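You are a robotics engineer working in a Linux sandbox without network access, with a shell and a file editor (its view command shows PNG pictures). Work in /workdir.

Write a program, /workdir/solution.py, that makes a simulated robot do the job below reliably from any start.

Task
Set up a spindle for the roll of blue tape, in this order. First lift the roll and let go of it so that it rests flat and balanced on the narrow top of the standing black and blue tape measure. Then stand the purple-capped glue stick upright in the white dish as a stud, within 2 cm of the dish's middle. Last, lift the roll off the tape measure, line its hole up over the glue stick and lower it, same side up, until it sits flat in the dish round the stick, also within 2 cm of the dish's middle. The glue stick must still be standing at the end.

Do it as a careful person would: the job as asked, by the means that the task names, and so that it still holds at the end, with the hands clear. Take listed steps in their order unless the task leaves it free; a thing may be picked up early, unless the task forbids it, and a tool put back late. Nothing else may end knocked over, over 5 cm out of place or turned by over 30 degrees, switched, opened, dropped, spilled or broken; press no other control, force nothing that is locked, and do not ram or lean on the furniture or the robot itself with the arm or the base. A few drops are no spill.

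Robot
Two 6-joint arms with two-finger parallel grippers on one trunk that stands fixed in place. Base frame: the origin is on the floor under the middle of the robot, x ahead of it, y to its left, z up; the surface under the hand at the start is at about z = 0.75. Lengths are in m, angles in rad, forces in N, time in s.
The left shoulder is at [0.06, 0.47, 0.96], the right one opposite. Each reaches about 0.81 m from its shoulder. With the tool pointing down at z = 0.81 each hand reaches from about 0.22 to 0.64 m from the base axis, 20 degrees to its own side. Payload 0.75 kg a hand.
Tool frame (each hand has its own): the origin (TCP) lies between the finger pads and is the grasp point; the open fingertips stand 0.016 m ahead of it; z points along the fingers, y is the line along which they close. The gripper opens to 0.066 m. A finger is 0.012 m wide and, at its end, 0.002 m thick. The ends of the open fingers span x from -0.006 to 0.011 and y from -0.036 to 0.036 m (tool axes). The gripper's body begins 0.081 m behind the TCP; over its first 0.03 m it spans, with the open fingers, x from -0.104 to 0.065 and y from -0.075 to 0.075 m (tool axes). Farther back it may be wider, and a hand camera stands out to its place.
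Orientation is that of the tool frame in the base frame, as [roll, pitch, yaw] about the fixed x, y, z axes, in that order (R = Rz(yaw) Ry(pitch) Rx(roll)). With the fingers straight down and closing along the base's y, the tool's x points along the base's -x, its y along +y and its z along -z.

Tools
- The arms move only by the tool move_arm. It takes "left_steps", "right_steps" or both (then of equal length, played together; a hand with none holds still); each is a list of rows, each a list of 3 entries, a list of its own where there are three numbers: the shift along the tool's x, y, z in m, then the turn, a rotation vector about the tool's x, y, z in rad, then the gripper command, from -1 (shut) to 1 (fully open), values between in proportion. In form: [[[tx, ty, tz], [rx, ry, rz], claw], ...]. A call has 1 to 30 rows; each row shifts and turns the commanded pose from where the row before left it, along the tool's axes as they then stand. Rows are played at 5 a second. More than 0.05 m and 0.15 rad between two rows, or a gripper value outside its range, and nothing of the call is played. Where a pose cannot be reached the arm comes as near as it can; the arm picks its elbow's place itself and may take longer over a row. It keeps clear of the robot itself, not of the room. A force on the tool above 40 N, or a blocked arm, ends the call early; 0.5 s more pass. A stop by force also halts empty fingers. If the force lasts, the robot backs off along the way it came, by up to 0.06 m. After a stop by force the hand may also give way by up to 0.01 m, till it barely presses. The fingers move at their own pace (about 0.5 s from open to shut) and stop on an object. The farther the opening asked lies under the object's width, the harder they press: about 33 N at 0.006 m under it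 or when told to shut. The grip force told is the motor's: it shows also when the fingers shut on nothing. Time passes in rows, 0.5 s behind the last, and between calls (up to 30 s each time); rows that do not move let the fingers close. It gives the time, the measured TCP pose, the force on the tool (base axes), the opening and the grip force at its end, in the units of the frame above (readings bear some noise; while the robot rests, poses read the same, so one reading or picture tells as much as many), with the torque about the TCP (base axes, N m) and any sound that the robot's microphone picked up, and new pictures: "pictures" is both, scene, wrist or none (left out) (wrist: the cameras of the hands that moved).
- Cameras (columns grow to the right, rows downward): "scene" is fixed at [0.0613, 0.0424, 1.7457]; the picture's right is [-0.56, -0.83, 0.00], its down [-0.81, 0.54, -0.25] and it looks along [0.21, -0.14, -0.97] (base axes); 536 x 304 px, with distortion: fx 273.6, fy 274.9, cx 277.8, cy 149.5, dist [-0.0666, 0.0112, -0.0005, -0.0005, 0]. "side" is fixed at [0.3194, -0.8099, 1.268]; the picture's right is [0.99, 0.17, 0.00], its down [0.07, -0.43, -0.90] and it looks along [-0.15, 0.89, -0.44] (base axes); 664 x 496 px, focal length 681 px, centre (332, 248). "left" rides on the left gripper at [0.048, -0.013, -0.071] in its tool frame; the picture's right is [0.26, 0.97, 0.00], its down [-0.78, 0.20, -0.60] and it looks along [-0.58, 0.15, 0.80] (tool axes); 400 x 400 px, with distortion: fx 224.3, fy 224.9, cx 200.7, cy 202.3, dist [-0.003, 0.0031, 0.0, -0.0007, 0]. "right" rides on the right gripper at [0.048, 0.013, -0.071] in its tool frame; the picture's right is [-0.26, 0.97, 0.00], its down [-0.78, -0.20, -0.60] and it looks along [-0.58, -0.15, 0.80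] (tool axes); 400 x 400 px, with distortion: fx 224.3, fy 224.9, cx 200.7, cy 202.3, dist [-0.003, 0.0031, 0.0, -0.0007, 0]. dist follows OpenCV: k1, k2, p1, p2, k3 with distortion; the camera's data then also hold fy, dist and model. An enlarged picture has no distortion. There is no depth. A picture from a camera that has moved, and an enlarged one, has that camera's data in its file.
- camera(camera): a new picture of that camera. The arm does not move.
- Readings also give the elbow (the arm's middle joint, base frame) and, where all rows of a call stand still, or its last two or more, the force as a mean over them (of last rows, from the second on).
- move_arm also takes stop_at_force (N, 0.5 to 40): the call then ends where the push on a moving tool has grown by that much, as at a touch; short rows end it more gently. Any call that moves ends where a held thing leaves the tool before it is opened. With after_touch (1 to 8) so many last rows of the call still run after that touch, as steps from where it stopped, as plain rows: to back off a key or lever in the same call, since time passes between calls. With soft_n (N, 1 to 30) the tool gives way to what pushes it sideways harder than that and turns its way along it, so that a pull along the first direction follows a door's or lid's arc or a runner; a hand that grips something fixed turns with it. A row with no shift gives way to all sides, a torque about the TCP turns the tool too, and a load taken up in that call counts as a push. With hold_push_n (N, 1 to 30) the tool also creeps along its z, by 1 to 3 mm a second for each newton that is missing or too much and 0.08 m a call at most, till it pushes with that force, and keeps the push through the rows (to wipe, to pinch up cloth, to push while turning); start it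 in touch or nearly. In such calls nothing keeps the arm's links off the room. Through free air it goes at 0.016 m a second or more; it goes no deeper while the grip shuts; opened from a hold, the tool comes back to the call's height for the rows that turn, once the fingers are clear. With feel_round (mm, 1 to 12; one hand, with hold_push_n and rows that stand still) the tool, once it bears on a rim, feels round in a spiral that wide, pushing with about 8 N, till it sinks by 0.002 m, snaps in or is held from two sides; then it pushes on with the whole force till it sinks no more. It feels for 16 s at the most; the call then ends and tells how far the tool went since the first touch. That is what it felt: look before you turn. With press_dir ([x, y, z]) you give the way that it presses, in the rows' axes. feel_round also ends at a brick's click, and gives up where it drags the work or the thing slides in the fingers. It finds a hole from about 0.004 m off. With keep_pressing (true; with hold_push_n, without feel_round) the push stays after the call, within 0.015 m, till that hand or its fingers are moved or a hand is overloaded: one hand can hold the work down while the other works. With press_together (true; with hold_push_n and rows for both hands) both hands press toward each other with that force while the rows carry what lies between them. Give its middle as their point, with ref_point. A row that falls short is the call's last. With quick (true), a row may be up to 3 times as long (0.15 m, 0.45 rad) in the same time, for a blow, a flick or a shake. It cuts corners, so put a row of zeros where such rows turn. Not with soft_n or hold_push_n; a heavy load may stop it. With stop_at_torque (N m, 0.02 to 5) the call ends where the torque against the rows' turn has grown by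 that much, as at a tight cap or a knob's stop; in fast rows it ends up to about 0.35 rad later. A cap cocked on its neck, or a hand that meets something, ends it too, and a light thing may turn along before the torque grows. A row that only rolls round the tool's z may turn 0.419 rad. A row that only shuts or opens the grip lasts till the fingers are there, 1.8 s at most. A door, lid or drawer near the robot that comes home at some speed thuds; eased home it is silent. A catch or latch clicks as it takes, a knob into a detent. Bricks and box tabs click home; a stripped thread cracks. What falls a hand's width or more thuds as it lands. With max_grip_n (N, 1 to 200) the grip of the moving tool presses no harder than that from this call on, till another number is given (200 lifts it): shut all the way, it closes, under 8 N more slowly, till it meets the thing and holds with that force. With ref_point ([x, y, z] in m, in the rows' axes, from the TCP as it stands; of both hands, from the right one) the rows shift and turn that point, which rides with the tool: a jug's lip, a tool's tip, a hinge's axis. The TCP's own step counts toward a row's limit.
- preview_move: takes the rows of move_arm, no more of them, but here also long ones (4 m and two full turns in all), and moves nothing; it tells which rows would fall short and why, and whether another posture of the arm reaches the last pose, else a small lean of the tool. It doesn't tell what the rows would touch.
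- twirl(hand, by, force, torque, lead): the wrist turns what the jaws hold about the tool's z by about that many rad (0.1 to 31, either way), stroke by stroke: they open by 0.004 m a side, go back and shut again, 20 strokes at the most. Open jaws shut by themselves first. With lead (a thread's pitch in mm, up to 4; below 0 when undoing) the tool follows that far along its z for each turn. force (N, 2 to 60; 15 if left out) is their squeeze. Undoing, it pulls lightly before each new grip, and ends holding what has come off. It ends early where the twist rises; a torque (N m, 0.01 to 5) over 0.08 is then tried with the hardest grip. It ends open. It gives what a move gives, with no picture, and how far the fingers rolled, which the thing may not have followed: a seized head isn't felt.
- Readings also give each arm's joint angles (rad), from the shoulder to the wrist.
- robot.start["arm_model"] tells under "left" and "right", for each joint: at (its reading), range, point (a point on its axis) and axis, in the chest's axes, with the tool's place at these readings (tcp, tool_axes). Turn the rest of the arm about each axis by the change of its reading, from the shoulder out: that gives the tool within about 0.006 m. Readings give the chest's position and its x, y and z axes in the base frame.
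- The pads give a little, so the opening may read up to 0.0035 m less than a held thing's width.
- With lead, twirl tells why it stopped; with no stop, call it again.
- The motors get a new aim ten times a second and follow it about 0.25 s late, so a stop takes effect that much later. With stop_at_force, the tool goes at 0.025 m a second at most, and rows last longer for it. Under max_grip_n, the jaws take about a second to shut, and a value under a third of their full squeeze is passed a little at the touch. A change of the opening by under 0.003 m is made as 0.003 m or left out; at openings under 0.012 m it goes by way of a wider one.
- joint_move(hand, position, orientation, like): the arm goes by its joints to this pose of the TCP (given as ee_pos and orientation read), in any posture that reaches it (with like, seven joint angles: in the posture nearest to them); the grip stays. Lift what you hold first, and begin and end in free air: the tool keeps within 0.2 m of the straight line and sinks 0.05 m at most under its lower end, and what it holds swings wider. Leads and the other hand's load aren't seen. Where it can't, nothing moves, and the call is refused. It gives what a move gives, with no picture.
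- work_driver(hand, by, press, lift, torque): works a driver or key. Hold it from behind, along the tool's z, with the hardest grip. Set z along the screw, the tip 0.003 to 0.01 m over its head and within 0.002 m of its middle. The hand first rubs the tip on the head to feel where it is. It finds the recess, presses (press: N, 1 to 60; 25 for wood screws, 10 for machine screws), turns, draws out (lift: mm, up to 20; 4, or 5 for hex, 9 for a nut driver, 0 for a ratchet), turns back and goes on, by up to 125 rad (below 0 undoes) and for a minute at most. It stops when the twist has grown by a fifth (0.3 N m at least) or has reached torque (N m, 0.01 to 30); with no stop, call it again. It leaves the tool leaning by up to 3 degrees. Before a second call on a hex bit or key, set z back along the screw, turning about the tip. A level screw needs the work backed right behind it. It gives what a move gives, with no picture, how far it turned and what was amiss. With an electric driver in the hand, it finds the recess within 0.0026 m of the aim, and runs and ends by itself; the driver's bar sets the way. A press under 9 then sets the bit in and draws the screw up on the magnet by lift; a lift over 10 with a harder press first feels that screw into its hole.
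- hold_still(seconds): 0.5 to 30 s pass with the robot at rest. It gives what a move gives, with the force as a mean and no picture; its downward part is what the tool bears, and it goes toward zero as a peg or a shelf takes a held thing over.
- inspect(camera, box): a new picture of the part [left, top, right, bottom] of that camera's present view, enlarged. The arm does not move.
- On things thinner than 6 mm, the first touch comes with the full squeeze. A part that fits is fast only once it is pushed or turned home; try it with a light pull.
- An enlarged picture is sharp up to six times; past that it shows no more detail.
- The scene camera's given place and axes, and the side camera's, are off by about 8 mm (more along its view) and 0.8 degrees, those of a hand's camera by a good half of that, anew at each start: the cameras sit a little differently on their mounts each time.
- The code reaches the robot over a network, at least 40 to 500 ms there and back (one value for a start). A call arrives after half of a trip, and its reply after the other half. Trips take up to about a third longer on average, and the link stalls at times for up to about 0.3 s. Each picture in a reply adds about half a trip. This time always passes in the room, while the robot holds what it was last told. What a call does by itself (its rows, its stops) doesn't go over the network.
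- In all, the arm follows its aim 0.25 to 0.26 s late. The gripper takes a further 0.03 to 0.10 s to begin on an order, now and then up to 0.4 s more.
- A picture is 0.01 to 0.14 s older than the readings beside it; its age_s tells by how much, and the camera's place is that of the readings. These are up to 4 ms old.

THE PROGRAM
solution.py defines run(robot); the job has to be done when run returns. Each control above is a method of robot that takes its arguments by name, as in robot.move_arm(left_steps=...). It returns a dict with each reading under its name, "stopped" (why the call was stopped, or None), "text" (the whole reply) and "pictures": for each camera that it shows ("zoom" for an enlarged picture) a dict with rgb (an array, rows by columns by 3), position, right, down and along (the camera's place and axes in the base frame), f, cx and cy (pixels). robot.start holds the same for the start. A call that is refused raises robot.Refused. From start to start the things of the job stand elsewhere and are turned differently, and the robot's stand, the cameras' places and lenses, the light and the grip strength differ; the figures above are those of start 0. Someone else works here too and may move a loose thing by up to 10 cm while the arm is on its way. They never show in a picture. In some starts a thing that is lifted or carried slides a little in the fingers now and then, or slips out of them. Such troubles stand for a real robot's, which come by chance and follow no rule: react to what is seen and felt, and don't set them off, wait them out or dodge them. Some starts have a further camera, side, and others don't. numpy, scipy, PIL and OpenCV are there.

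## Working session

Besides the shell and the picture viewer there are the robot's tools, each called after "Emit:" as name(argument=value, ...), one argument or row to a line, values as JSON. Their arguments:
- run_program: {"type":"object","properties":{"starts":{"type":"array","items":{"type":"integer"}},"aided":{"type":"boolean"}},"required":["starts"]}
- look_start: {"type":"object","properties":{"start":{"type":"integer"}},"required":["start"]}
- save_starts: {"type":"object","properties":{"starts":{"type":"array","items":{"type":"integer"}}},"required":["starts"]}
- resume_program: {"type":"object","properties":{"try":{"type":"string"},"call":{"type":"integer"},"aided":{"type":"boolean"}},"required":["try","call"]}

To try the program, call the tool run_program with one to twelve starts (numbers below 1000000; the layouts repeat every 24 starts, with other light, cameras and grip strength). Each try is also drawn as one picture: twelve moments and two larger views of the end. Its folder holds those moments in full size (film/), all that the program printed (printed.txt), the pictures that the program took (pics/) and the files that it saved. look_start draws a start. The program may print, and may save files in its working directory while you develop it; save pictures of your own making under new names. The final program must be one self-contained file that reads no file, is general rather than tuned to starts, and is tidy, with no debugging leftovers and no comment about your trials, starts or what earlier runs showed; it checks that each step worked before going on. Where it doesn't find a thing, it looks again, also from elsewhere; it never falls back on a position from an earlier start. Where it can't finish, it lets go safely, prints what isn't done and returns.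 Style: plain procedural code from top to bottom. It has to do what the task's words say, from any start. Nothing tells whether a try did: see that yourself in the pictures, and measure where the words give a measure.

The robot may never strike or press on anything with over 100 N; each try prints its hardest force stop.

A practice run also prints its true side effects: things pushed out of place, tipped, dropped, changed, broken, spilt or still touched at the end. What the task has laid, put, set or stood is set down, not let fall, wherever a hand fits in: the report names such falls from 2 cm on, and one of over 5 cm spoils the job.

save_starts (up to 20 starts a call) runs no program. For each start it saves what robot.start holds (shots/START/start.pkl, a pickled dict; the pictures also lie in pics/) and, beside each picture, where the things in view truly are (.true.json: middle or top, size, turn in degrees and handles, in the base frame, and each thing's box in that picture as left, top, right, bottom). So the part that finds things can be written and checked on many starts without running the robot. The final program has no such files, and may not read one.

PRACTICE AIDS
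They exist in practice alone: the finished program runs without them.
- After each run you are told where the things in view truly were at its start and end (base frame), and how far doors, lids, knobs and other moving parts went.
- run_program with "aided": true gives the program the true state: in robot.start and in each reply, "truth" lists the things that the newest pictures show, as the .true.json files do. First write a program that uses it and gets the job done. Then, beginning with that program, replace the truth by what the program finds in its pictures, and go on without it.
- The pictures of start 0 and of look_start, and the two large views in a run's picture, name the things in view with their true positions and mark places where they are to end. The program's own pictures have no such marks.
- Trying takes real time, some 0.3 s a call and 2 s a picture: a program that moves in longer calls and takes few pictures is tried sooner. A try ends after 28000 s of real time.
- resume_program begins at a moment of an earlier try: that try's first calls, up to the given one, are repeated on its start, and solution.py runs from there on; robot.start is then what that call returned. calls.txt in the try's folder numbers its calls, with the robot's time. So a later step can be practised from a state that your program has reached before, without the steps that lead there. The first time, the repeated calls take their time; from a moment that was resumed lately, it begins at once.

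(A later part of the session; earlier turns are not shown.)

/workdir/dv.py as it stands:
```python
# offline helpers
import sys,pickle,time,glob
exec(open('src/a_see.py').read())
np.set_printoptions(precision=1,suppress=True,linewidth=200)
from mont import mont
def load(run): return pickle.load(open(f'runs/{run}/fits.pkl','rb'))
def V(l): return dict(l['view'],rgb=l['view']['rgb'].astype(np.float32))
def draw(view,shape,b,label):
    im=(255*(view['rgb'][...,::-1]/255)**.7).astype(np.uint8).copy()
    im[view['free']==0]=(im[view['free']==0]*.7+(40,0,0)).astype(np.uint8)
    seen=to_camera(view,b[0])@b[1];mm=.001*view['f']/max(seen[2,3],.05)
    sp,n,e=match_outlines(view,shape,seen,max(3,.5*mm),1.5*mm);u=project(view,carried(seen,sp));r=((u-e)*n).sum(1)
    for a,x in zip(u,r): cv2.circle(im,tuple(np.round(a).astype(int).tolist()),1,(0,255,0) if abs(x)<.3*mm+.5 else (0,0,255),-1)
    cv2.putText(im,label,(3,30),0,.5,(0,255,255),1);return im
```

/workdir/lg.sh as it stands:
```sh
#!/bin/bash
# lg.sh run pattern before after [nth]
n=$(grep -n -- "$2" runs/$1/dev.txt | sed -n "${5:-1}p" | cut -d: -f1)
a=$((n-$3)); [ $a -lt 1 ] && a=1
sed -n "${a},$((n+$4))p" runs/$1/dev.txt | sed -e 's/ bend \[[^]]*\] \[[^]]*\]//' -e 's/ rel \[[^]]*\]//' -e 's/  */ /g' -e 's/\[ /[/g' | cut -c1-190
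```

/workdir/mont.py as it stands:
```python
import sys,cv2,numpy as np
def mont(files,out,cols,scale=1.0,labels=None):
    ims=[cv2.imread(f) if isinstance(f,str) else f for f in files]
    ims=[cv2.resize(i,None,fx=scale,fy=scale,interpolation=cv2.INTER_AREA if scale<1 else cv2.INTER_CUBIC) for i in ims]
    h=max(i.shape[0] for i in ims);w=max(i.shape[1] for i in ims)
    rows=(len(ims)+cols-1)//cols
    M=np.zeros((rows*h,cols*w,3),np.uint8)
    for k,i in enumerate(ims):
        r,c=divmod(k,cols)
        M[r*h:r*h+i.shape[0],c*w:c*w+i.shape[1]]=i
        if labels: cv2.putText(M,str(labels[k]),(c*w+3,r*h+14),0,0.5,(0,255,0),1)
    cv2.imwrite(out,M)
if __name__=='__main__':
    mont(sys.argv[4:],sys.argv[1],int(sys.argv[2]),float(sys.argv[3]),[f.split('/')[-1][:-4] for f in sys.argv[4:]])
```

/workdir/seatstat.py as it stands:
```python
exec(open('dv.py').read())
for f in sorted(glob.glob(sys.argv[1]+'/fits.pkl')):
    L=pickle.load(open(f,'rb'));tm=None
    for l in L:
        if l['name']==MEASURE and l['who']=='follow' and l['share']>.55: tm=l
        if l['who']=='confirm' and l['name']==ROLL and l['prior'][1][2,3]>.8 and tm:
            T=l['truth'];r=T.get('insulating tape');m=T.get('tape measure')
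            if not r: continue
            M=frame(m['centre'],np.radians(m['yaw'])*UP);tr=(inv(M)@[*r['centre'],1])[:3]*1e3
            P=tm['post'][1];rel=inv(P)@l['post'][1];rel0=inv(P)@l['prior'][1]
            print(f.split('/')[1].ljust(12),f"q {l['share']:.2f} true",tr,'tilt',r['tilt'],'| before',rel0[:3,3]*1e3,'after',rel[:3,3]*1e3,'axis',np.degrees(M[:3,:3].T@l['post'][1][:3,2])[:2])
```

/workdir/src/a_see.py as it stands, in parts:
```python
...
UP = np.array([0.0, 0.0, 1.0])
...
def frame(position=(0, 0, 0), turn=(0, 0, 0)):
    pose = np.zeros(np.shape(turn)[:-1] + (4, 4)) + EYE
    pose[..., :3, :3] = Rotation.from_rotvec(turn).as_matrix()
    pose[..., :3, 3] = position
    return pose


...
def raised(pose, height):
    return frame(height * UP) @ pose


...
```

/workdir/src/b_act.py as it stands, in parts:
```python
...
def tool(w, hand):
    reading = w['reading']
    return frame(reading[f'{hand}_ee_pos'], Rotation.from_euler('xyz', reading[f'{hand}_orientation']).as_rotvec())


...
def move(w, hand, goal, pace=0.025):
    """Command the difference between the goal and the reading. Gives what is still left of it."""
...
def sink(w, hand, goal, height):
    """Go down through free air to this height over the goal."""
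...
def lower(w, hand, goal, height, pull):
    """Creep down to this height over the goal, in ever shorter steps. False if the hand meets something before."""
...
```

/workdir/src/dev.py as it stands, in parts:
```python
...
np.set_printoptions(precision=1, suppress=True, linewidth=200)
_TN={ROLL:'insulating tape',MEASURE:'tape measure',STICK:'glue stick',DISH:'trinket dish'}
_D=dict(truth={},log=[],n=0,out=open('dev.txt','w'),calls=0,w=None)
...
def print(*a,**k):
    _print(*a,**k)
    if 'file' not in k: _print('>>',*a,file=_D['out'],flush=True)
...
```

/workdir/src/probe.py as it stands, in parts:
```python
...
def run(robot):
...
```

View /workdir/v/a.png

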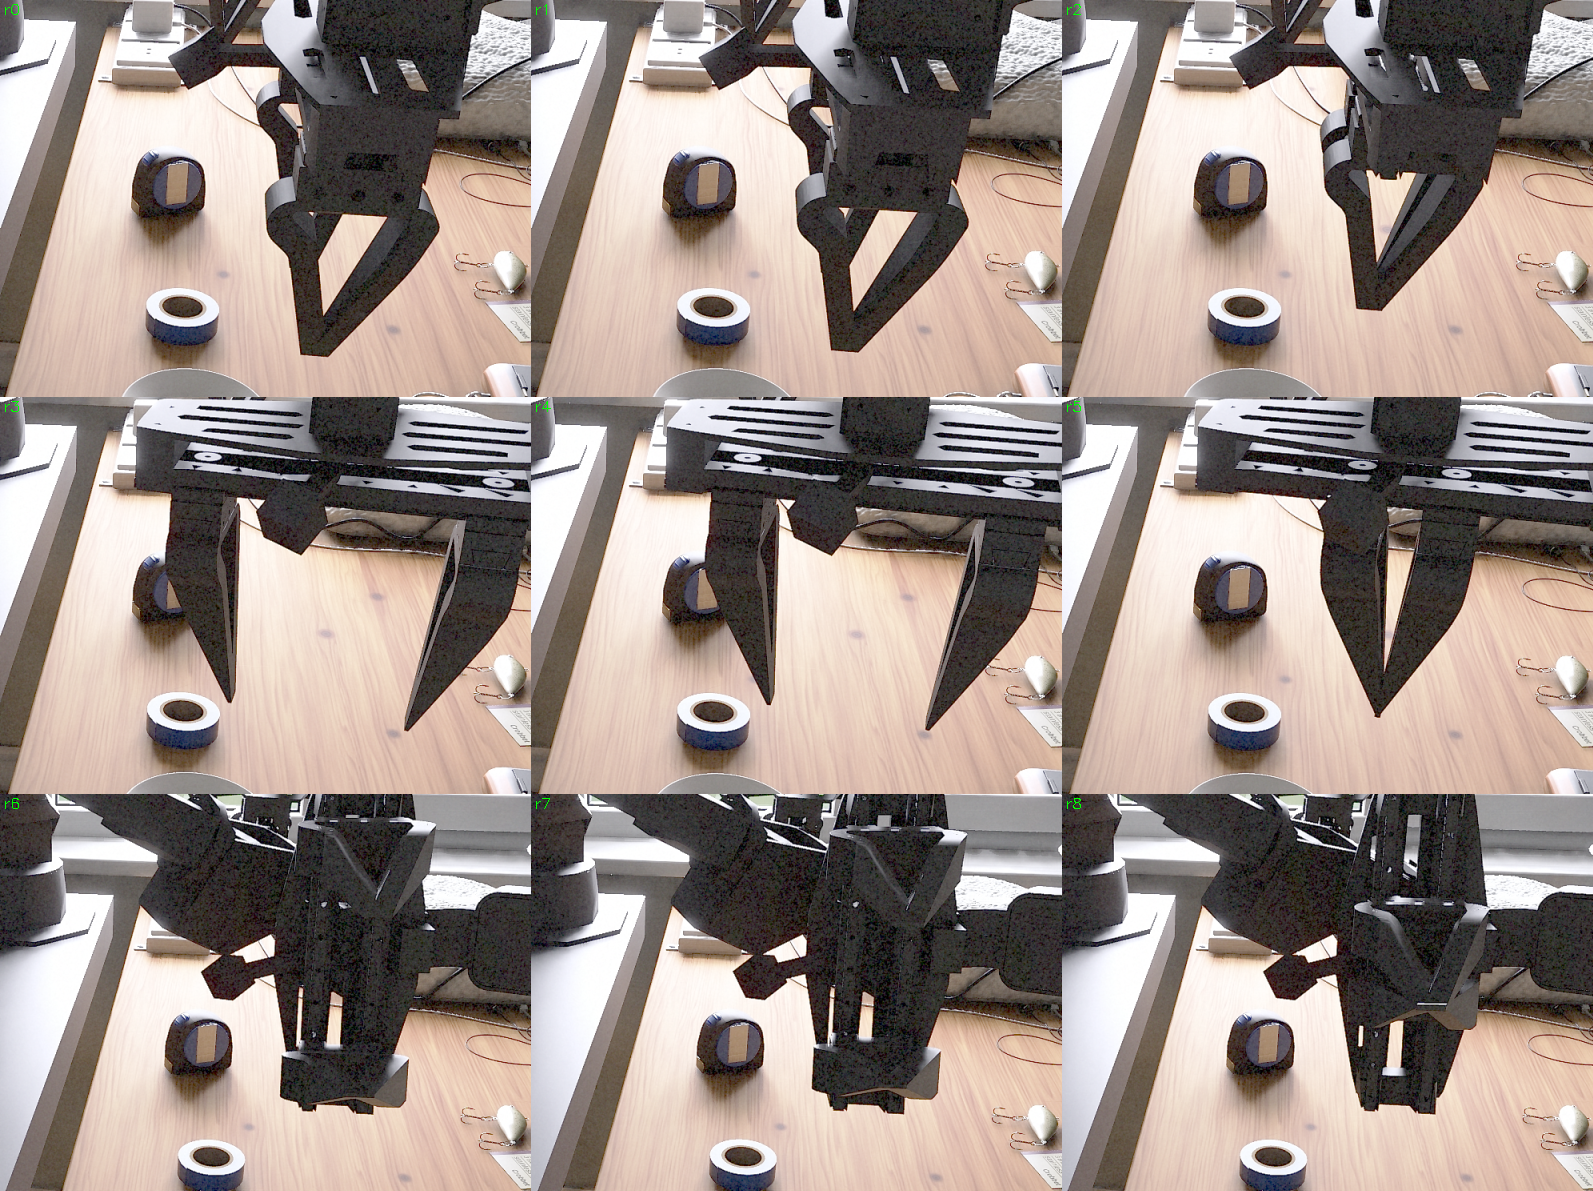

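```bash
cd /workdir && python3 - <<'E'
exec(open('dv.py').read())
L=load('018_start16');W=pickle.load(open('runs/018_start16/watch.pkl','rb'));ims=[]
def add(rgb,t):
    im=(255*(rgb[...,::-1]/255)**.6).astype(np.uint8).copy();cv2.putText(im,t,(3,30),0,.55,(0,255,255),1)
    f=f'v/r{len(ims)}.png';cv2.imwrite(f,im);ims.append(f)
for x in W:
    if x['call'] in (266,272,278,282,296): add(x['view']['rgb'],f"{x['call']} h {x['height']*1e3:.0f}")
for l in L[98:103]:
    print(l['k'],l['call'],l['who'],{k:(v['centre'],v.get('tilt'),v['call']) for k,v in l['truth'].items() if k in('insulating tape','glue stick','trinket dish')})
add(L[98]['view']['rgb'],'confirm')
import subprocess;subprocess.run(['python3','mont.py','v/a.png','3','1']+ims)
E
./lg.sh 018_start16 "Setback: the glue stick is not where it should be" 44 3 2 | grep -v "^ W" | cut -c1-170; ./lg.sh 018_start16 "Setback: the glue stick is not where it should be" 0 4 1 | cut -c1-170
```

```text
98 317 confirm {'insulating tape': ([0.461, -0.036, 0.884], 0, 317), 'glue stick': ([0.46, -0.033, 0.923], 0, 317), 'trinket dish': ([0.459, -0.036, 0.879], 0, 317)}
99 320 search {'insulating tape': ([0.465, -0.009, 0.767], 0, 320), 'glue stick': ([0.37, -0.244, 0.763], 90, 320), 'trinket dish': ([0.466, -0.008, 0.762], 0, 320)}
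100 320 search {'insulating tape': ([0.465, -0.009, 0.767], 0, 320), 'glue stick': ([0.37, -0.244, 0.763], 90, 320), 'trinket dish': ([0.466, -0.008, 0.762], 0, 320)}
101 320 search {'insulating tape': ([0.465, -0.009, 0.767], 0, 320), 'glue stick': ([0.37, -0.244, 0.763], 90, 320), 'trinket dish': ([0.466, -0.008, 0.762], 0, 320)}
102 321 search {'insulating tape': ([0.465, -0.009, 0.767], 0, 321), 'glue stick': ([0.37, -0.244, 0.763], 90, 321), 'trinket dish': ([0.466, -0.008, 0.762], 0, 321)}
c673 t554 lower short 0.5 l at [467.6 -0.3 835.7] err [-0.2 0.5 61.6] rot [0. 0.3 0.2] gap 59.6 F [4.2 1.1 4.6]
c675 t556 lower short -0.1 l at [467.1 -0.5 823.6] err [-0.3 -0.1 49.5] rot [0. 0.3 0.2] gap 59.6 F [4.5 0.9 5. ]
c677 t557 lower short -2.0 l at [467. -0.5 809.6] err [-0.4 -0.1 35.5] rot [0. 0.5 0.1] gap 59.6 F [-2.6 0.4 4.8]
c679 t558 lower short 2.5 l at [467.8 -1. 800.1] err [0.5 0.2 26. ] rot [0. 0.2 0.2] gap 59.6 F [4.6 1.2 5.3]
c681 t560 lower short -0.9 l at [467.5 -0.9 787.2] err [0.2 -0. 13.1] rot [0. 0.2 0.2] gap 59.6 F [2.3 0.4 5.3]
c683 t561 lower short -1.6 l at [466.9 -0.6 782.1] err [-0.4 -0.3 8. ] rot [-0. 0.5 0.1] gap 59.6 F [-3.3 0.2 4.9]
c685 t562 lower short -0.0 l at [466.4 -0.4 778.6] err [-0.9 -0.5 4.5] rot [0. 0.6 0.1] gap 59.6 F [-6.6 0.8 5. ]
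c687 t563 lower short 0.6 l at [466.6 -0.5 777.2] err [-0.7 -0.4 3.1] rot [-0.1 0.6 0.1] gap 59.5 F [-13.1 -0.6 6.5]
c689 t564 lower short -1.2 l at [466.1 -1. 774. ] err [-0.6 -1.1 -0.1] rot [-0.1 0.6 -0. ] gap 59.5 F [-14. 0.3 5.8]
c691 t564 lower short 0.8 l at [466.4 -1.3 773.9] err [-0.2 -1.1 -0.2] rot [0. 0.5 0. ] gap 59.5 F [-18.8 -0.5 7.1]
c693 t566 lower short 0.8 l at [466.5 -1.5 773.9] err [0. -1.2 -0.2] rot [0. 0.5 0. ] gap 59.5 F [-19.7 -1.4 7.2]
c695 t566 lower short 0.7 l at [466.7 -1.7 773.8] err [0.3 -1.1 -0.3] rot [-0. 0.4 0. ] gap 59.5 F [-15. -1.4 7.4]
>> touch False at -0.3
c698 t569 rise l at [467.3 -2.9 773.9] err [0.7 -0.2 -4. ] rot [-0.1 -0.3 -0.1] gap 63.8 F [-1.6 -0.8 4. ]
c699 t570 rise l at [467.2 -2.8 773.8] err [0.6 -0.2 -4.1] rot [-0.1 -0.3 -0.1] gap 63.8 F [12.9 -1. 1. ]
c700 t570 rise l at [466. -0.7 773.8] err [-1.8 0.2 -4. ] rot [0. 0.5 -0.2] gap 63.8 F [0.8 -1.1 -1.6]
c701 t571 rise l at [465.7 0. 773.7] err [-2.5 0.5 -4.1] rot [0.1 0.8 0.2] gap 63.8 F [-4.7 -0.6 -2.6]
c702 t572 rise l at [466.2 -0.7 774.3] err [-1.7 0.4 -3.4] rot [0.1 0.6 0.2] gap 64.4 F [15.1 0.6 -3.8]
c703 t573 rise l at [466. -1. 774.4] err [-1.6 0. -3.9] rot [0. 0.5 -0.4] gap 64.5 F [13.2 -1.1 -5.7]
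c704 t574 rise l at [466.5 -0.7 774.3] err [-1.5 0.6 -4.1] rot [0. 0.5 0.1] gap 64.5 F [24.8 1.1 -7.2]
c705 t575 rise l at [466. -1.2 774.6] err [-1.4 -0.1 -3.7] rot [-0.2 0.5 0.1] gap 64.5 F [9.6 -0.4 -9.4]
c706 t575 rise l at [466.9 -2.3 777. ] err [0. -0.1 -1.6] rot [-0.2 -0.2 -0. ] gap 64.7 F [27.4 1.2 -9.4]
c707 t576 rise l at [465.9 -1. 779.1] err [-1.6 -0. -1.9] rot [-0.2 0.2 -0.2] gap 64.8 F [6.7 -0.5 -11.3]
c708 t577 rise l at [468.2 -0.1 782.1] err [-0.8 2.3 -2.2] rot [0.5 0.3 0.4] gap 65.0 F [-0.4 0.5 -11.8]
c709 t578 rise l at [468.2 -3.2 794.2] err [1.5 0.3 3.9] rot [0.1 -0.4 0.1] gap 65.9 F [-1.7 0.4 -8. ]
c710 t579 rise l at [467.4 -3. 815.2] err [0.9 -0.2 1. ] rot [0. -0.5 -0.1] gap 65.9 F [-0.1 0.2 -7.8]
c711 t580 rise l at [465.8 -2.5 836. ] err [-0.6 -1.1 0.8] rot [-0.1 0.1 -0.3] gap 65.9 F [6.2 0.5 -8.1]
c712 t582 rise l at [466.2 -2.8 855.6] err [-0.1 -1. -0.4] rot [-0.1 0. -0. ] gap 65.9 F [0.8 -1.2 -7.7]
c713 t583 rise l at [466.3 -2.6 876.6] err [-0.2 -0.8 1. ] rot [-0.1 0. 0.1] gap 65.9 F [-2.6 0.4 -9.2]
c714 t584 rise l at [466.8 -2.4 891.8] err [0. -0.3 -2.1] rot [-0. 0.3 0.2] gap 65.9 F [-0.1 -0.2 -8.9]
 fit242 c715 confirm glue stick q=0.21 pose [465.7 -16. 807.6] tilt 3.5 d [-9.1 -4.2 2.2] T[715] [490. -67. 779.] tilt 112 yaw -107.0
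>> Setback: the glue stick is not where it should be.
c716 t590 travel l at [297.8 502.1 1027. ] err [-1.9 2.4 -3. ] rot [-3.3 -0.7 -0.2] gap 65.9 F [2.8 -1.3 -8.7]
 fit243 c718 search dish q=0.90 pose [458.5 4.8 762. ] tilt 0.1 d [1.3 -2.1 13.3] T[718] [466. 1. 762.] tilt 0 yaw -3.0
 fit244 c718 search dish q=0.85 pose [458. -15.6 762. ] tilt 0.1 d [-27. 8.1 12. ] T[718] [466. 1. 762.] tilt 0 yaw -3.0
>> Setback: the glue stick is not where it should be.
c318 t265 travel l at [297.2 500.9 1027.5] err [-2.7 1.2 -2.5] rot [-3.9 -0.2 0.1] gap 65.9 F [2.4 -1. -8.8]
 fit99 c320 search dish q=0.95 pose [458.4 -4.7 762. ] tilt 0.1 d [0.7 -1.7 12.5] T[320] [466. -8. 762.] tilt 0 yaw -1.0
 fit100 c320 search dish q=0.97 pose [473.1 -2.3 762. ] tilt 0.1 d [11.7 19.9 9.7] T[320] [466. -8. 762.] tilt 0 yaw -1.0
 fit101 c320 search dish q=1.00 pose [464.3 9.6 762. ] tilt 0.1 d [23.5 -0.4 12.4] T[320] [466. -8. 762.] tilt 0 yaw -1.0
```

```bash
cd /workdir && cat > lgw.sh <<'E'
#!/bin/bash
./lg.sh "$@" | sed -e 's/ rot \[[^]]*\]//' -e 's/ [lr] at \[[^]]*\]//' -e 's/ t[0-9]* / /' | awk '/^ W/{printf " |%s\n", substr($0,3); next} {printf "%s%s", (p?"\n":""), $0; p=($0!~/lower|put short/); if(p){print ""; p=0}}' | cut -c1-200
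E
chmod +x lgw.sh; ./lgw.sh 018_start14 "touch True at 4.8" 14 12; echo; ./lgw.sh 018_start9 "touch True at 4.6" 12 2;echo;  ./lgw.sh 018_start10 "touch True at 5.2" 12 2
```

```text
c685 lower short 0.9 err [0.1 0.2 47.1] gap 59.2 F [4.6 0.1 6.3] | roll est [293. -229.2 814.1] roll[298. -235. 815.]0 tape[430. 76. 783.]1 glue[299. -237. 806.]0 dish[299. -238. 762.]0
c687 lower short -1.6 err [1.1 0.4 33.5] gap 59.2 F [3.7 -0. 4.8] | roll est [293.6 -228.3 800.5] roll[299. -235. 801.]0 tape[430. 76. 783.]1 glue[299. -237. 806.]0 dish[299. -238. 762.]0
c689 lower short 0.5 err [-1.4 0.4 22. ] gap 59.2 F [5.1 0.8 5.2] | roll est [291.7 -230.1 789. ] roll[297. -236. 790.]0 tape[430. 76. 783.]1 glue[299. -237. 806.]0 dish[299. -238. 762.]0
c691 lower short 0.4 err [-1.3 -0. 10.4] gap 59.2 F [4.7 1.1 6. ] | roll est [292.1 -230.3 777.4] roll[297. -236. 778.]0 tape[430. 76. 783.]1 glue[299. -237. 806.]0 dish[299. -238. 762.]0
c693 lower short 0.0 err [-1.1 -0.1 6.9] gap 59.2 F [2. 1.1 4.2] | roll est [292.4 -230.2 773.9] roll[297. -236. 775.]0 tape[430. 76. 783.]1 glue[299. -237. 806.]0 dish[299. -238. 762.]0
c695 lower short 1.4 err [0.1 -0.3 4.8] gap 59.2 F [-1.9 0.2 12.6] | roll est [293.4 -229.5 771.8] roll[298. -235. 773.]0 tape[430. 76. 783.]1 glue[299. -236. 806.]0 dish[299. -238. 762.]0
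c697 put short -4.0 err [-1.1 -0.5 4.8] gap 59.2 F [-1.3 0.8 2.4] | roll est [292.6 -230.5 771.8] roll[297. -236. 773.]0 tape[430. 76. 783.]1 glue[299. -237. 806.]0 dish[299. -238. 762.]0
>> touch True at 4.8
c700 rise err [-1.4 -0. -3.9] gap 66.0 F [1.6 1.3 -0.7]
c701 rise err [-1.8 -0.1 -3.9] gap 66.0 F [6.1 1. -6. ]
c702 rise err [-2.5 -0. -2.3] gap 66.0 F [3.5 -0.5 -7.8]
c703 rise err [-0.1 0.6 0.7] gap 66.0 F [3.3 0.9 -6.7]
c704 rise err [-1.7 0.7 -1.1] gap 66.0 F [-3.2 1.1 -9.9]
c705 rise err [1.2 0.1 -0.7] gap 66.0 F [-3. -0.1 -9.3]
c706 rise err [-0.4 0.1 0.4] gap 66.0 F [-2.6 0.1 -9.8]
c707 rise err [-1.7 0.1 -0.1] gap 66.0 F [-1.1 0.4 -9.9]
c708 rise err [-0.4 -0.2 -0.7] gap 66.0 F [-3.7 1. -10.1]
c709 rise err [0.9 -0.1 -1.8] gap 66.0 F [-1.3 1.5 -10.3]
c710 rise err [0.1 -0.8 0.6] gap 66.0 F [-1.1 -0.4 -10.1]
 fit266 c711 confirm glue stick q=0.84 pose [292.7 -229.3 806.3] tilt 0.3 d [-0.9 0.8 -0.3] T[711] [299. -237. 806.] tilt 0 yaw -135.0

c326 lower short -0.7 err [0.3 0. 11.8] gap 60.3 F [1.3 -0.6 4.3] | roll est [292.5 -4.6 778.9] roll[293. -12. 779.]0 tape[224. 345. 783.]1 glue[294. -10. 806.]0 dish[293. -12. 762.]0
c328 lower short 0.6 err [0.3 -0.1 8.9] gap 60.3 F [2.1 0.1 5.1] | roll est [292.4 -4.7 776. ] roll[293. -12. 776.]0 tape[224. 345. 783.]1 glue[294. -10. 806.]0 dish[293. -12. 762.]0
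c330 lower short -0.7 err [0.1 0. 4.7] gap 60.3 F [0.4 -0.1 5.5] | roll est [292.4 -4.4 771.8] roll[293. -12. 772.]0 tape[224. 345. 783.]1 glue[294. -10. 806.]0 dish[293. -12. 762.]0
c332 lower short 1.9 err [0.7 0.3 4.6] gap 60.3 F [4.5 -0.2 8.4] | roll est [292.9 -4.9 771.7] roll[293. -12. 772.]0 tape[224. 345. 783.]1 glue[294. -10. 806.]0 dish[293. -12. 762.]0
c334 lower short 2.0 err [1.7 0.3 4.6] gap 60.3 F [8.6 1.4 12. ] | roll est [293.4 -5.8 771.6] roll[294. -13. 772.]0 tape[224. 345. 783.]1 glue[294. -10. 806.]0 dish[293. -12. 762.]0
c336 put short -4.0 err [1.8 0.3 4.6] gap 60.3 F [5.2 -0.7 8.1] | roll est [293.4 -5.9 771.6] roll[294. -13. 772.]0 tape[224. 345. 783.]1 glue[294. -11. 806.]0 dish[294. -12. 762.]0
>> touch True at 4.6
c339 rise err [-1. 0. -4.] gap 65.9 F [1.6 0.7 3.5]
c340 rise err [-2.7 -0.1 -4.2] gap 65.9 F [8.2 0.1 3.3]

c260 lower short 0.3 err [0.7 -0.1 32.8] gap 60.3 F [3. 2.3 6.4] | roll est [315.2 -303.7 799.8] roll[309. -304. 799.]2 tape[302. 84. 783.]1 glue[305. -303. 806.]0 dish[306. -301. 762.]0
c262 lower short -0.9 err [-2.1 -0.6 19.9] gap 60.3 F [-0.5 0.9 6.5] | roll est [313.1 -305.8 786.9] roll[307. -307. 786.]2 tape[302. 84. 783.]1 glue[305. -303. 806.]0 dish[306. -301. 762.]0
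c264 lower short -0.8 err [-0.2 0.5 7.1] gap 60.3 F [0.5 0.7 3.4] | roll est [314.1 -303.7 774.1] roll[308. -305. 773.]2 tape[302. 84. 783.]1 glue[305. -303. 806.]0 dish[306. -301. 762.]0
c266 lower short 2.6 err [1.6 0.8 6.2] gap 60.3 F [0.2 1.6 8.7] | roll est [315.5 -302.5 773.2] roll[310. -304. 772.]2 tape[302. 84. 783.]1 glue[306. -302. 806.]0 dish[306. -301. 762.]0
c268 lower short 3.2 err [3.3 0.9 5.9] gap 60.3 F [-2.8 2.7 12.8] | roll est [316.9 -301.3 773. ] roll[311. -303. 772.]2 tape[302. 84. 783.]1 glue[306. -302. 806.]1 dish[306. -301. 762.]0
c270 put short -4.7 err [0.8 2.4 5.2] gap 60.3 F [1.6 0.2 5. ] | roll est [313.9 -301.5 772.2] roll[308. -304. 771.]2 tape[302. 84. 783.]1 glue[305. -302. 806.]1 dish[306. -301. 762.]0
>> touch True at 5.2
c273 rise err [-1.6 0.3 -3.8] gap 65.7 F [7.5 0.2 -3.5]
c274 rise err [-4.6 -1.1 -3.7] gap 65.9 F [6.8 -0. -6.5]
```

View /workdir/v/a.png

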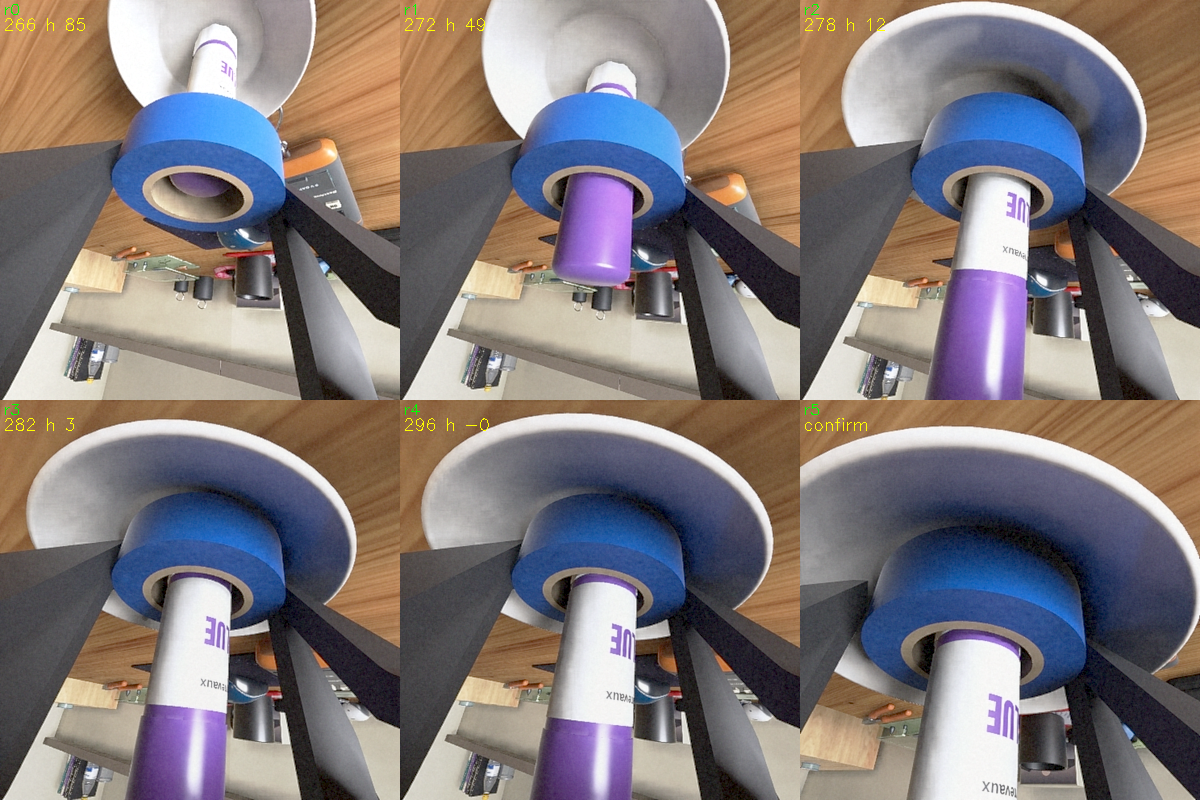

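```bash
cd /workdir && for a in "018_start14|touch True at 1.6" "018_start9|touch True at 1.4" "018_start10|touch True at 0.1" "018_start16|touch True at 0.8"; do ./lgw.sh "${a%%|*}" "${a##*|}" 12 0 | sed -e 's/roll\[[^]]*\][0-9]* //' -e 's/tape\[[^]]*\][0-9]* //' -e 's/gap [0-9.]* //'| cut -c1-150; echo; done
```

```text
 | glue stick est [295.3 -227.6 812.6] glue[300. -237. 811.]1 dish[299. -238. 762.]0
c207 lower short -0.5 err [-0.3 -0.4 4.5] F [3. -1.4 6. ] | glue stick est [295.1 -227.8 810.5] glue[300. -237. 809.]1 dish[299. -238. 762.]0
 fit88 c209 follow dish q=0.79 pose [295. -227.4 762. ] tilt 0.1 d [0.1 -0.3 -0.3] T[209] [299. -238. 762.] tilt 0 yaw -50.0
c210 lower short 0.0 err [0. -0.1 2.2] F [3.1 0.7 6.1] | glue stick est [295.1 -227.4 808.2] glue[300. -237. 807.]1 dish[299. -238. 762.]0
c212 lower short 1.5 err [-0.2 -0.1 1.7] F [0.5 -0.2 7.6] | glue stick est [294.9 -227.6 807.7] glue[300. -237. 807.]1 dish[299. -238. 762.]0
c214 lower short 1.9 err [0.4 -0. 1.6] F [-1.4 0.1 13. ] | glue stick est [295.4 -227.1 807.6] glue[300. -237. 807.]1 dish[299. -238. 762.]0
c216 put short -4.0 err [0.3 0. 1.6] F [0.9 -0.3 2.3] | glue stick est [295.3 -227.1 807.6] glue[300. -237. 807.]1 dish[299. -238. 762.]0
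>> touch True at 1.6

c222 lower short 0.0 err [0.1 -0.6 2.6] F [3.9 -0.3 4.6] | glue stick est [297.2 -4.2 808.6] glue[294. -13. 808.]2 dish[293. -12. 762.]0
c224 lower short 1.0 err [-0.4 -0.4 1.6] F [3.7 -0.9 4.7] | glue stick est [296.8 -4.6 807.6] glue[294. -13. 807.]2 dish[293. -12. 762.]0
c226 lower short 1.6 err [-0.4 -0.4 1.2] F [-6. -0.1 8.8] | glue stick est [296.8 -4.6 807.2] glue[294. -13. 807.]2 dish[293. -12. 762.]0
c228 lower short 2.0 err [0.1 -0.3 1.2] F [-1.4 -1. 9.4] | glue stick est [297. -4.1 807.2] glue[294. -13. 807.]2 dish[293. -12. 762.]0
c230 lower short 2.2 err [1.7 -0.2 1.4] F [3.5 -0. 11.6] | glue stick est [297.6 -2.5 807.5] glue[295. -11. 807.]2 dish[293. -12. 762.]0
c232 put short -4.0 err [1.9 -0.1 1.4] F [-2.1 -0.4 7.7] | glue stick est [297.6 -2.3 807.5] glue[295. -11. 807.]2 dish[293. -12. 762.]0
>> touch True at 1.4

c161 line_up short -1.1 err [-0.8 1.3 10.7] F [1.2 -0.6 6.7]
c162 line_up short 0.9 err [0.3 1.4 10.1] F [3. 2.1 6.7]
c163 line_up short -0.6 err [0.4 0.5 8. ] F [3. 1.4 7.2]
c164 lower short 0.5 err [0.6 -0.5 5.5] F [3.9 0.6 6.2] | glue stick est [317. -306.9 811.6] glue[308. -301. 811.]1 dish[306. -301. 762.]0
 fit60 c166 follow dish q=0.91 pose [316.2 -306.9 762. ] tilt 0.3 d [0.2 0.4 -0.2] T[166] [306. -301. 762.] tilt 0 yaw -13.0
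c167 lower short -0.2 err [0.8 -0.7 1.6] F [2.7 1.8 6.2] | glue stick est [317.4 -307.1 807.6] glue[308. -301. 807.]1 dish[306. -301. 762.]0
c169 lower short 0.7 err [0.5 -1. 0.3] F [5. -0.2 11.4] | glue stick est [317.3 -307.4 806.3] glue[308. -302. 807.]1 dish[306. -301. 762.]0
c171 put short -4.2 err [-1.6 -0.9 0.1] F [-4. 0. 1.2] | glue stick est [315.4 -308.6 806.1] glue[306. -303. 807.]1 dish[306. -301. 762.]0
>> touch True at 0.1

c171 lower short 1.3 err [0.7 0.3 3.3] F [1.8 0.4 3.4] | glue stick est [462.1 -45.8 809.3] glue[460. -36. 809.]2 dish[458. -39. 762.]0
c173 lower short 0.6 err [0.2 0.1 1.9] F [2.9 0.7 4.3] | glue stick est [461.9 -46.3 807.9] glue[459. -37. 807.]2 dish[458. -39. 762.]0
c175 lower short 1.2 err [-0.2 -0.2 1.1] F [9.6 0.2 8.6] | glue stick est [461.8 -46.8 807.1] glue[459. -37. 807.]1 dish[458. -39. 762.]0
c177 lower short 1.9 err [0.1 -0.1 1. ] F [8.6 0.2 8.8] | glue stick est [462. -46.4 807. ] glue[460. -37. 807.]1 dish[458. -39. 762.]0
c179 lower short 2.0 err [0.5 -0.2 1. ] F [4.1 0.9 9.9] | glue stick est [462.3 -46.2 807. ] glue[460. -37. 807.]1 dish[458. -39. 762.]0
c181 put short -4.2 err [0.9 -0.2 0.8] F [5.8 1. 6.4] | glue stick est [462.6 -45.9 806.8] glue[460. -37. 807.]1 dish[458. -39. 762.]0
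>> touch True at 0.8
```

```bash
cd /workdir && for a in "018_start14|touch False at -1.6" "018_start9|touch False at -0.8" "018_start10|touch False at -0.9"; do ./lgw.sh "${a%%|*}" "${a##*|}" 13 0 | sed -e 's/glue\[[^]]*\][0-9]* //' -e 's/dish\[[^]]*\][0-9]*//' -e 's/gap [0-9.]* //'| cut -c1-170; echo; done; python3 seatstat.py 'runs/01[348]*'
```

```text
 fit54 c114 follow tape measure q=0.75 pose [429.4 85.1 783. ] tilt 0.1 d [0.3 0.5 0.2] T[114] [433. 76. 783.] tilt 1 yaw -65.0
c115 line_up short 0.1 err [-0.8 -0.8 11.9] F [0.8 0.5 5. ]
c116 line_up short -0.8 err [-1.3 -0.7 9.6] F [-3.9 0. 4.7]
c117 line_up short 0.6 err [1.2 -0.4 8.7] F [-0.4 -0.1 4.8]
c118 lower short 1.2 err [1. -1.1 6.4] F [1.8 -1.5 5. ] | roll est [430.2 82. 832.4] roll[431. 73. 835.]2 tape[433. 76. 783.]1 
c120 lower short -0.9 err [0.3 -1.1 4.1] F [4.3 -1.1 6. ] | roll est [429.7 82.5 830.1] roll[430. 74. 833.]2 tape[433. 76. 783.]1 
 fit55 c122 follow tape measure q=0.86 pose [429.6 84.8 783. ] tilt 0.1 d [0. 0.4 0.3] T[122] [433. 76. 783.] tilt 1 yaw -65.0
c123 lower short -0.3 err [-0.9 -0.2 2.1] F [4.7 -0.7 5.7] | roll est [429.7 83.7 828.1] roll[431. 75. 831.]2 tape[433. 76. 783.]1 
c125 lower short -1.7 err [-1.6 1. -1.6] F [-1.2 -0.8 4.8] | roll est [430.1 85.1 824.5] roll[431. 77. 827.]1 tape[433. 76. 783.]1 
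>> touch False at -1.6

c126 lower short 0.6 err [-0.4 0.4 9.8] F [1.5 -1.6 8.3] | roll est [227.7 354.2 835.8] roll[225. 347. 837.]1 tape[224. 345. 783.]1 
c128 lower short -0.4 err [0.5 0. 5.9] F [0.8 -1.6 7.9] | roll est [228.2 353.4 831.9] roll[226. 346. 834.]1 tape[224. 345. 783.]1 
c130 lower short -0.4 err [0.3 0.3 4.6] F [0.7 -2.1 7.9] | roll est [228.2 353.8 830.6] roll[225. 346. 832.]1 tape[224. 345. 783.]1 
 fit91 c132 follow tape measure q=0.89 pose [227. 352.1 783. ] tilt 0.1 d [-0.2 0.2 0.2] T[132] [224. 345. 783.] tilt 1 yaw 62.0
c133 lower short -0.2 err [0.3 -0.1 2.6] F [1.5 -0. 7.9] | roll est [227.9 353.3 828.6] roll[225. 346. 830.]1 tape[224. 345. 783.]1 
c135 lower short 0.1 err [-0.3 -0.4 0.7] F [1.8 0.5 8.1] | roll est [227.2 353.5 826.7] roll[225. 346. 828.]1 tape[224. 345. 783.]1 
c137 lower short 0.2 err [0.1 -0.5 -0.8] F [1.3 0.4 7.6] | roll est [227.5 353.1 825.2] roll[225. 346. 827.]1 tape[224. 345. 783.]1 
>> touch False at -0.8

c74 line_up short -1.1 err [-1.5 0.3 6.5] F [-3.1 1.7 4.2]
c75 line_up short 0.9 err [0.3 -0.8 5.9] F [-2.2 0.7 4.9]
c76 lower short 0.8 err [0.7 -0.8 5.8] F [0.6 1.3 5.3] | roll est [301.2 79.1 831.8] roll[299. 85. 833.]1 tape[302. 84. 783.]1 
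c78 lower short -0.4 err [0.3 -0.7 4.6] F [-0.4 -0.6 5.8] | roll est [301.1 79.5 830.6] roll[299. 85. 832.]1 tape[302. 84. 783.]1 
 fit30 c80 follow tape measure q=0.88 pose [303.2 80.6 783. ] tilt 0.1 d [-0.3 0.2 0.1] T[80] [302. 84. 783.] tilt 1 yaw -166.0
c81 lower short 0.2 err [0.5 -0.6 2.8] F [1.3 0.5 6. ] | roll est [301.3 79.3 828.8] roll[299. 84. 830.]1 tape[302. 84. 783.]1 
c83 lower short 1.6 err [0.8 -0.6 2.4] F [2.8 -0.4 5.8] | roll est [301.5 79.1 828.4] roll[299. 84. 829.]1 tape[302. 84. 783.]1 
c85 lower short -1.3 err [-0. -0.6 -0.9] F [-3.1 -0.9 5.4] | roll est [300.9 79.9 825.1] roll[299. 85. 826.]1 tape[302. 84. 783.]1 
>> touch False at -0.9

013_start1   q 0.98 true [ 2. -2. 43.] tilt 178 | before [-4.3 -9.2 40.1] after [-5.3 -9.6 40.6] axis [ 1.1 -2.4]
013_start2   q 0.99 true [ 2. -1. 43.] tilt 1 | before [ -3.4 -11.7  41.1] after [ -3.  -12.2  41.5] axis [0.4 0.4]
013_start2   q 0.98 true [ 1.4 -0.2 43. ] tilt 0 | before [ -3.6 -12.1  41.1] after [ -3.7 -12.3  41.7] axis [0.1 0. ]
013_start2   q 0.97 true [ 1.4 -0.2 43. ] tilt 179 | before [ -0.2 -14.8  41.2] after [ -0.5 -15.4  41.9] axis [ 0.6 -0.1]
013_start3   q 0.97 true [ 6.3  0.5 43. ] tilt 4 | before [-12.3  -1.9  42.6] after [-10.8  -1.9  42.3] axis [ 2.8 -0.3]
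013_start6   q 0.96 true [ 3.6 -0.5 43. ] tilt 3 | before [17.7  3.1 41.1] after [18.   3.2 41.5] axis [ 2.5 -0.4]
013_start8   q 0.96 true [ 4.9  1.  43. ] tilt 4 | before [-8.4 11.5 42.9] after [-7.6 11.6 42.6] axis [3.4 0.9]
014_start1   q 0.97 true [ 4.   0.9 43. ] tilt 1 | before [ 4.  -0.3 40.6] after [ 3.1 -0.8 41.4] axis [ 0.8 -0.5]
014_start10  q 0.94 true [ 2.9 -0.7 43. ] tilt 1 | before [ 1.8  3.  41.5] after [ 2.5  2.1 41.5] axis [ 0.6 -0.5]
014_start11  q 0.99 true [ 3.9 -1.  43. ] tilt 2 | before [ 2.7  1.4 40.6] after [ 2.2 -0.4 40.5] axis [ 0.8 -0.6]
014_start12  q 0.97 true [ 3.5 -1.  43. ] tilt 177 | before [ 3.9  0.9 41.5] after [ 3.6 -0.1 41.8] axis [2.5 0.3]
014_start13  q 0.96 true [ 3.6 -0.6 43. ] tilt 2 | before [ 1.7  1.6 41.3] after [ 3.   0.4 40.8] axis [1.9 0.3]
014_start14  q 0.99 true [ 4.5 -2.1 43. ] tilt 4 | before [ 4.9  0.9 41.2] after [ 5.2 -1.8 40.8] axis [ 2.9 -1.7]
014_start15  q 0.97 true [ 6.2  3.9 42. ] tilt 6 | before [ 3.2  2.1 42.2] after [ 4.8  4.9 41.2] axis [5.  4.3]
014_start9   q 0.18 true [  8.1 -89.7 -24. ] tilt 180 | before [ 3.  -2.  41.5] after [-6.1 -1.3 42. ] axis [-0.7  1.5]
014_start9   q 0.95 true [ 2.2  0.1 43. ] tilt 179 | before [ 2.9 -0.3 41.1] after [ 1.3 -0.3 41.6] axis [ 0.2 -0.3]
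018_start10  q 0.97 true [ 3.6 -1.9 43. ] tilt 3 | before [ 2.3  0.1 42.1] after [ 3.6 -1.3 41.4] axis [ 1.3 -1.8]
018_start14  q 0.96 true [-3.1 -1.9 42. ] tilt 7 | before [-0.1  0.6 41.4] after [-2.3 -2.2 39.4] axis [-5.7 -1.2]
018_start14  q 0.99 true [ 0.5 -1.3 43. ] tilt 2 | before [ 1.5  0.6 42.3] after [ 1.2 -1.6 41.2] axis [-1.3 -1.1]
018_start16  q 0.99 true [ 3.1 -0.6 43. ] tilt 1 | before [ 2.6  0.7 41.1] after [ 2.3  0.2 41.2] axis [ 0.2 -0.7]
018_start16  q 0.99 true [ 3.1 -0.6 43. ] tilt 2 | before [ 2.3  0.2 42.3] after [ 2.3 -0.6 41.5] axis [ 1.8 -0. ]
018_start16  q 1.00 true [ 4.1 -0.5 43. ] tilt 1 | before [ 2.2  0.4 42.4] after [ 2.4 -0.7 41.2] axis [ 0.5 -0.6]
018_start9   q 0.94 true [-1.  4. 42.] tilt 5 | before [ 1.2  0.1 42.2] after [-1.8  3.3 41.3] axis [-3.1  3.3]
```

```bash
cd /workdir && ./lg.sh 018_start9 "touch False at -0.8" 2 16 | cut -c1-150; ./lg.sh 018_start14 "touch False at -1.6" 2 14 | cut -c1-150; python3 - <<'E'
exec(open('dv.py').read())
for r,c in (('018_start9',138),('018_start14',126)):
    W=pickle.load(open(f'runs/{r}/watch.pkl','rb'))
    x=[x for x in W if x['call']==c][0]
    np.set_printoptions(precision=2);print(r,(x['view']['base']@x['bend'])[:3,:3].T,x['grasp'][:3,3]*1e3)
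E
```

```text
c137 t120 lower short 0.2 l at [226.9 351.9 835.8] err [0.1 -0.5 -0.8] rot [-0.1 0.2 0.3] gap 60.3 F [1.3 0.4 7.6]
 W roll est [227.5 353.1 825.2] roll[225. 346. 827.]1 tape[224. 345. 783.]1 glue[444. -96. 798.]0 dish[293. -12. 762.]0
>> touch False at -0.8
c140 t123 rise l at [225.3 354.4 835.1] err [-1.9 0.5 -4. ] rot [0.1 0.3 -0.1] gap 65.9 F [-0.2 -1.8 -4.9]
c141 t123 rise l at [223.9 356.1 835.8] err [-4. 1.1 -3.3] rot [0.3 1.2 0. ] gap 65.9 F [2.6 -0.6 -11.5]
c142 t124 rise l at [225.4 354. 839.1] err [-1.6 0.2 -0.7] rot [0.1 0.2 0. ] gap 65.9 F [1.4 1.3 -11.5]
c143 t125 rise l at [227. 352.4 843.6] err [0.6 -0.2 0.5] rot [0.1 -0. 0.2] gap 65.9 F [0.5 0.2 -13. ]
c144 t126 rise l at [226.5 353.2 851.9] err [-0.3 0.2 -0.2] rot [-0.2 -0.2 -0.4] gap 65.9 F [0.6 -1.4 -12.7]
c145 t127 rise l at [227.3 352.7 868.6] err [0.7 0.2 -0.1] rot [0. -0.3 0.2] gap 65.9 F [1.7 0.6 -11.5]
c146 t128 rise l at [227.5 352.4 888.8] err [1. 0.1 0.2] rot [0.1 0. 0.2] gap 65.9 F [1.6 -1.7 -12.2]
 fit92 c147 confirm roll q=0.94 pose [223.3 351.9 824.3] tilt 4.5 d [4.4 1.4 0.4] T[147] [220. 346. 825.] tilt 5 yaw -22.0
>> roll put on tape measure: off [-4.5 -1.7 -1.7] mm, tilt 4.5
c148 t130 travel l at [298.5 498.7 1031.7] err [-1.6 -1.1 1.7] rot [-1.4 -0.5 -0.3] gap 65.9 F [-10. -0.8 -6.2]
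 fit93 c150 search dish q=1.00 pose [305.8 -16.2 762. ] tilt 0.1 d [2.6 -1.6 10.3] T[150] [293. -12. 762.] tilt 0 yaw -55.0
 fit94 c150 search dish q=1.00 pose [312.2 -21.6 762. ] tilt 0.1 d [-7.1 9.4 6.3] T[150] [293. -12. 762.] tilt 0 yaw -55.0
 fit95 c150 search dish q=1.00 pose [311.1 -6.3 762. ] tilt 0.1 d [17.2 7.8 7.3] T[150] [293. -12. 762.] tilt 0 yaw -55.0
 fit96 c151 search glue stick q=0.95 pose [451.7 -99.2 798.5] tilt 0.0 d [1.8 1.2 0.9] T[151] [444. -96. 798.] tilt 0 yaw 5.0
 fit97 c151 search glue stick q=0.95 pose [431.9 -92.3 798.5] tilt 0.0 d [10.5 -22.6 0.7] T[151] [444. -96. 798.] tilt 0 yaw 5.0
 fit98 c151 search glue stick q=0.96 pose [467.3 -107.7 798.5] tilt 0.0 d [-9.9 19.4 1.7] T[151] [444. -96. 798.] tilt 0 yaw 5.0
c125 t145 lower short -1.7 l at [435.2 88. 834.4] err [-1.6 1. -1.6] rot [-0.2 -0.5 -0.2] gap 60.9 F [-1.2 -0.8 4.8]
 W roll est [430.1 85.1 824.5] roll[431. 77. 827.]1 tape[433. 76. 783.]1 glue[425. -353. 798.]0 dish[299. -238. 762.]0
>> touch False at -1.6
c128 t148 rise l at [435.1 88.3 833.5] err [-0.6 -0.1 -4.5] rot [-0. 0.1 -0. ] gap 66.0 F [-3.3 0.2 0.5]
c129 t149 rise l at [434.1 89.2 833. ] err [-2. -0.2 -4.5] rot [-0.1 0.6 -0.1] gap 66.0 F [-8.9 0.8 -1.8]
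c130 t150 rise l at [434.7 90.1 833.4] err [-2.2 0.9 -3.6] rot [0. 0.7 0.4] gap 66.0 F [-8.3 1.3 -4.3]
c131 t151 rise l at [435.5 88. 834.7] err [-0.1 -0. -2.7] rot [0.1 0.4 0.2] gap 66.0 F [-8. 1. -2.1]
c132 t152 rise l at [435. 86.2 835.7] err [0.8 -1.6 -3. ] rot [-0.2 0.2 -0.2] gap 66.0 F [2.8 -0.9 -4.9]
c133 t153 rise l at [435.2 86.1 836. ] err [1. -1.5 -3.7] rot [-0.1 0.1 -0.3] gap 66.0 F [8.1 0.1 -7.4]
c134 t154 rise l at [437. 86.2 843.4] err [2.2 -0.2 3.4] rot [0.1 -0.6 -0.1] gap 66.0 F [17.4 -0.7 -7. ]
c135 t155 rise l at [434.9 89.2 852.6] err [-1.4 0.4 -0.2] rot [0.1 -0.2 0.3] gap 66.0 F [14.1 0.3 -6.6]
c136 t157 rise l at [433.3 91.4 867.4] err [-4.1 0.8 -3.8] rot [-0.2 1. -0. ] gap 66.0 F [-2.3 -0.7 -9.1]
c137 t158 rise l at [437.5 89.6 886.4] err [0.1 2.5 -1. ] rot [0.2 0.1 0.2] gap 66.0 F [-3. 0.5 -11. ]
c138 t159 rise l at [436.2 88.5 894.8] err [-0. 0.8 0.1] rot [0.1 0.3 -0.1] gap 66.0 F [-0.7 0.3 -9.3]
 fit56 c139 confirm roll q=0.96 pose [426.7 85.8 822.4] tilt 5.8 d [3.6 -2. 0.8] T[139] [430. 78. 825.] tilt 7 yaw 42.0
>> roll put on tape measure: off [-3.7 2.5 -3.6] mm, tilt 5.8
c140 t164 travel l at [297. 497.9 1025.1] err [-3.2 -1.7 -4.9] rot [-3.1 -0.2 -0.4] gap 66.0 F [1.4 -1. -9.4]
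018_start9 [[-0.82 -0.55 -0.16]
 [-0.56  0.83  0.01]
 [ 0.12  0.1  -0.99]] [ 0.2  -0.06  9.37]
018_start14 [[-0.61  0.66 -0.43]
 [ 0.74  0.68 -0.02]
 [ 0.28 -0.33 -0.9 ]] [0.09 0.07 8.69]
```

```bash
cd /workdir && cat > src/probe.py <<'E'

import pickle
def run(robot):
    w = dict(robot=robot, reading=robot.start, claw=dict(left=1,right=1), bend={}, pose={}, held=None, friction=[6.0], done=0)
    out=[];hand='left'
    class R:
        def move_arm(s,**a):
            o=robot.move_arm(**a);out.append(dict(tag=tag,rows=a.get(hand+'_steps'),r={k:v for k,v in o.items() if k.startswith(hand) or k=='clock'}));return o
    w['robot']=R()
    for r,lean in ((0.23,0),(0.36,0),(0.5,0.35)):
        b=-0.6;g=frame((0.06+r*np.cos(b),0.47+r*np.sin(b),0.87),(0,0,b))@frame(turn=(0,np.pi-lean,0))
        for rep in range(2):
            tag=('go',r)
            for _ in range(2): move(w,hand,raised(g,0.07))
            tag=('sink',r);sink(w,hand,g,0.014);lower(w,hand,g,0,0.6)
            tag=('up',r);T=tool(w,hand)
            for i in range(16):
                w['reading']=w['robot'].move_arm(left_steps=[[(T[:3,:3].T@UP*0.003).tolist(),[0,0,0],1]])
    pickle.dump(dict(out=out,start={k:v for k,v in robot.start.items() if k not in('pictures','truth')}),open('g.pkl','wb'))
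E
cat src/a_see.py src/b_act.py src/probe.py > solution.py
```

```text
(no output)
```

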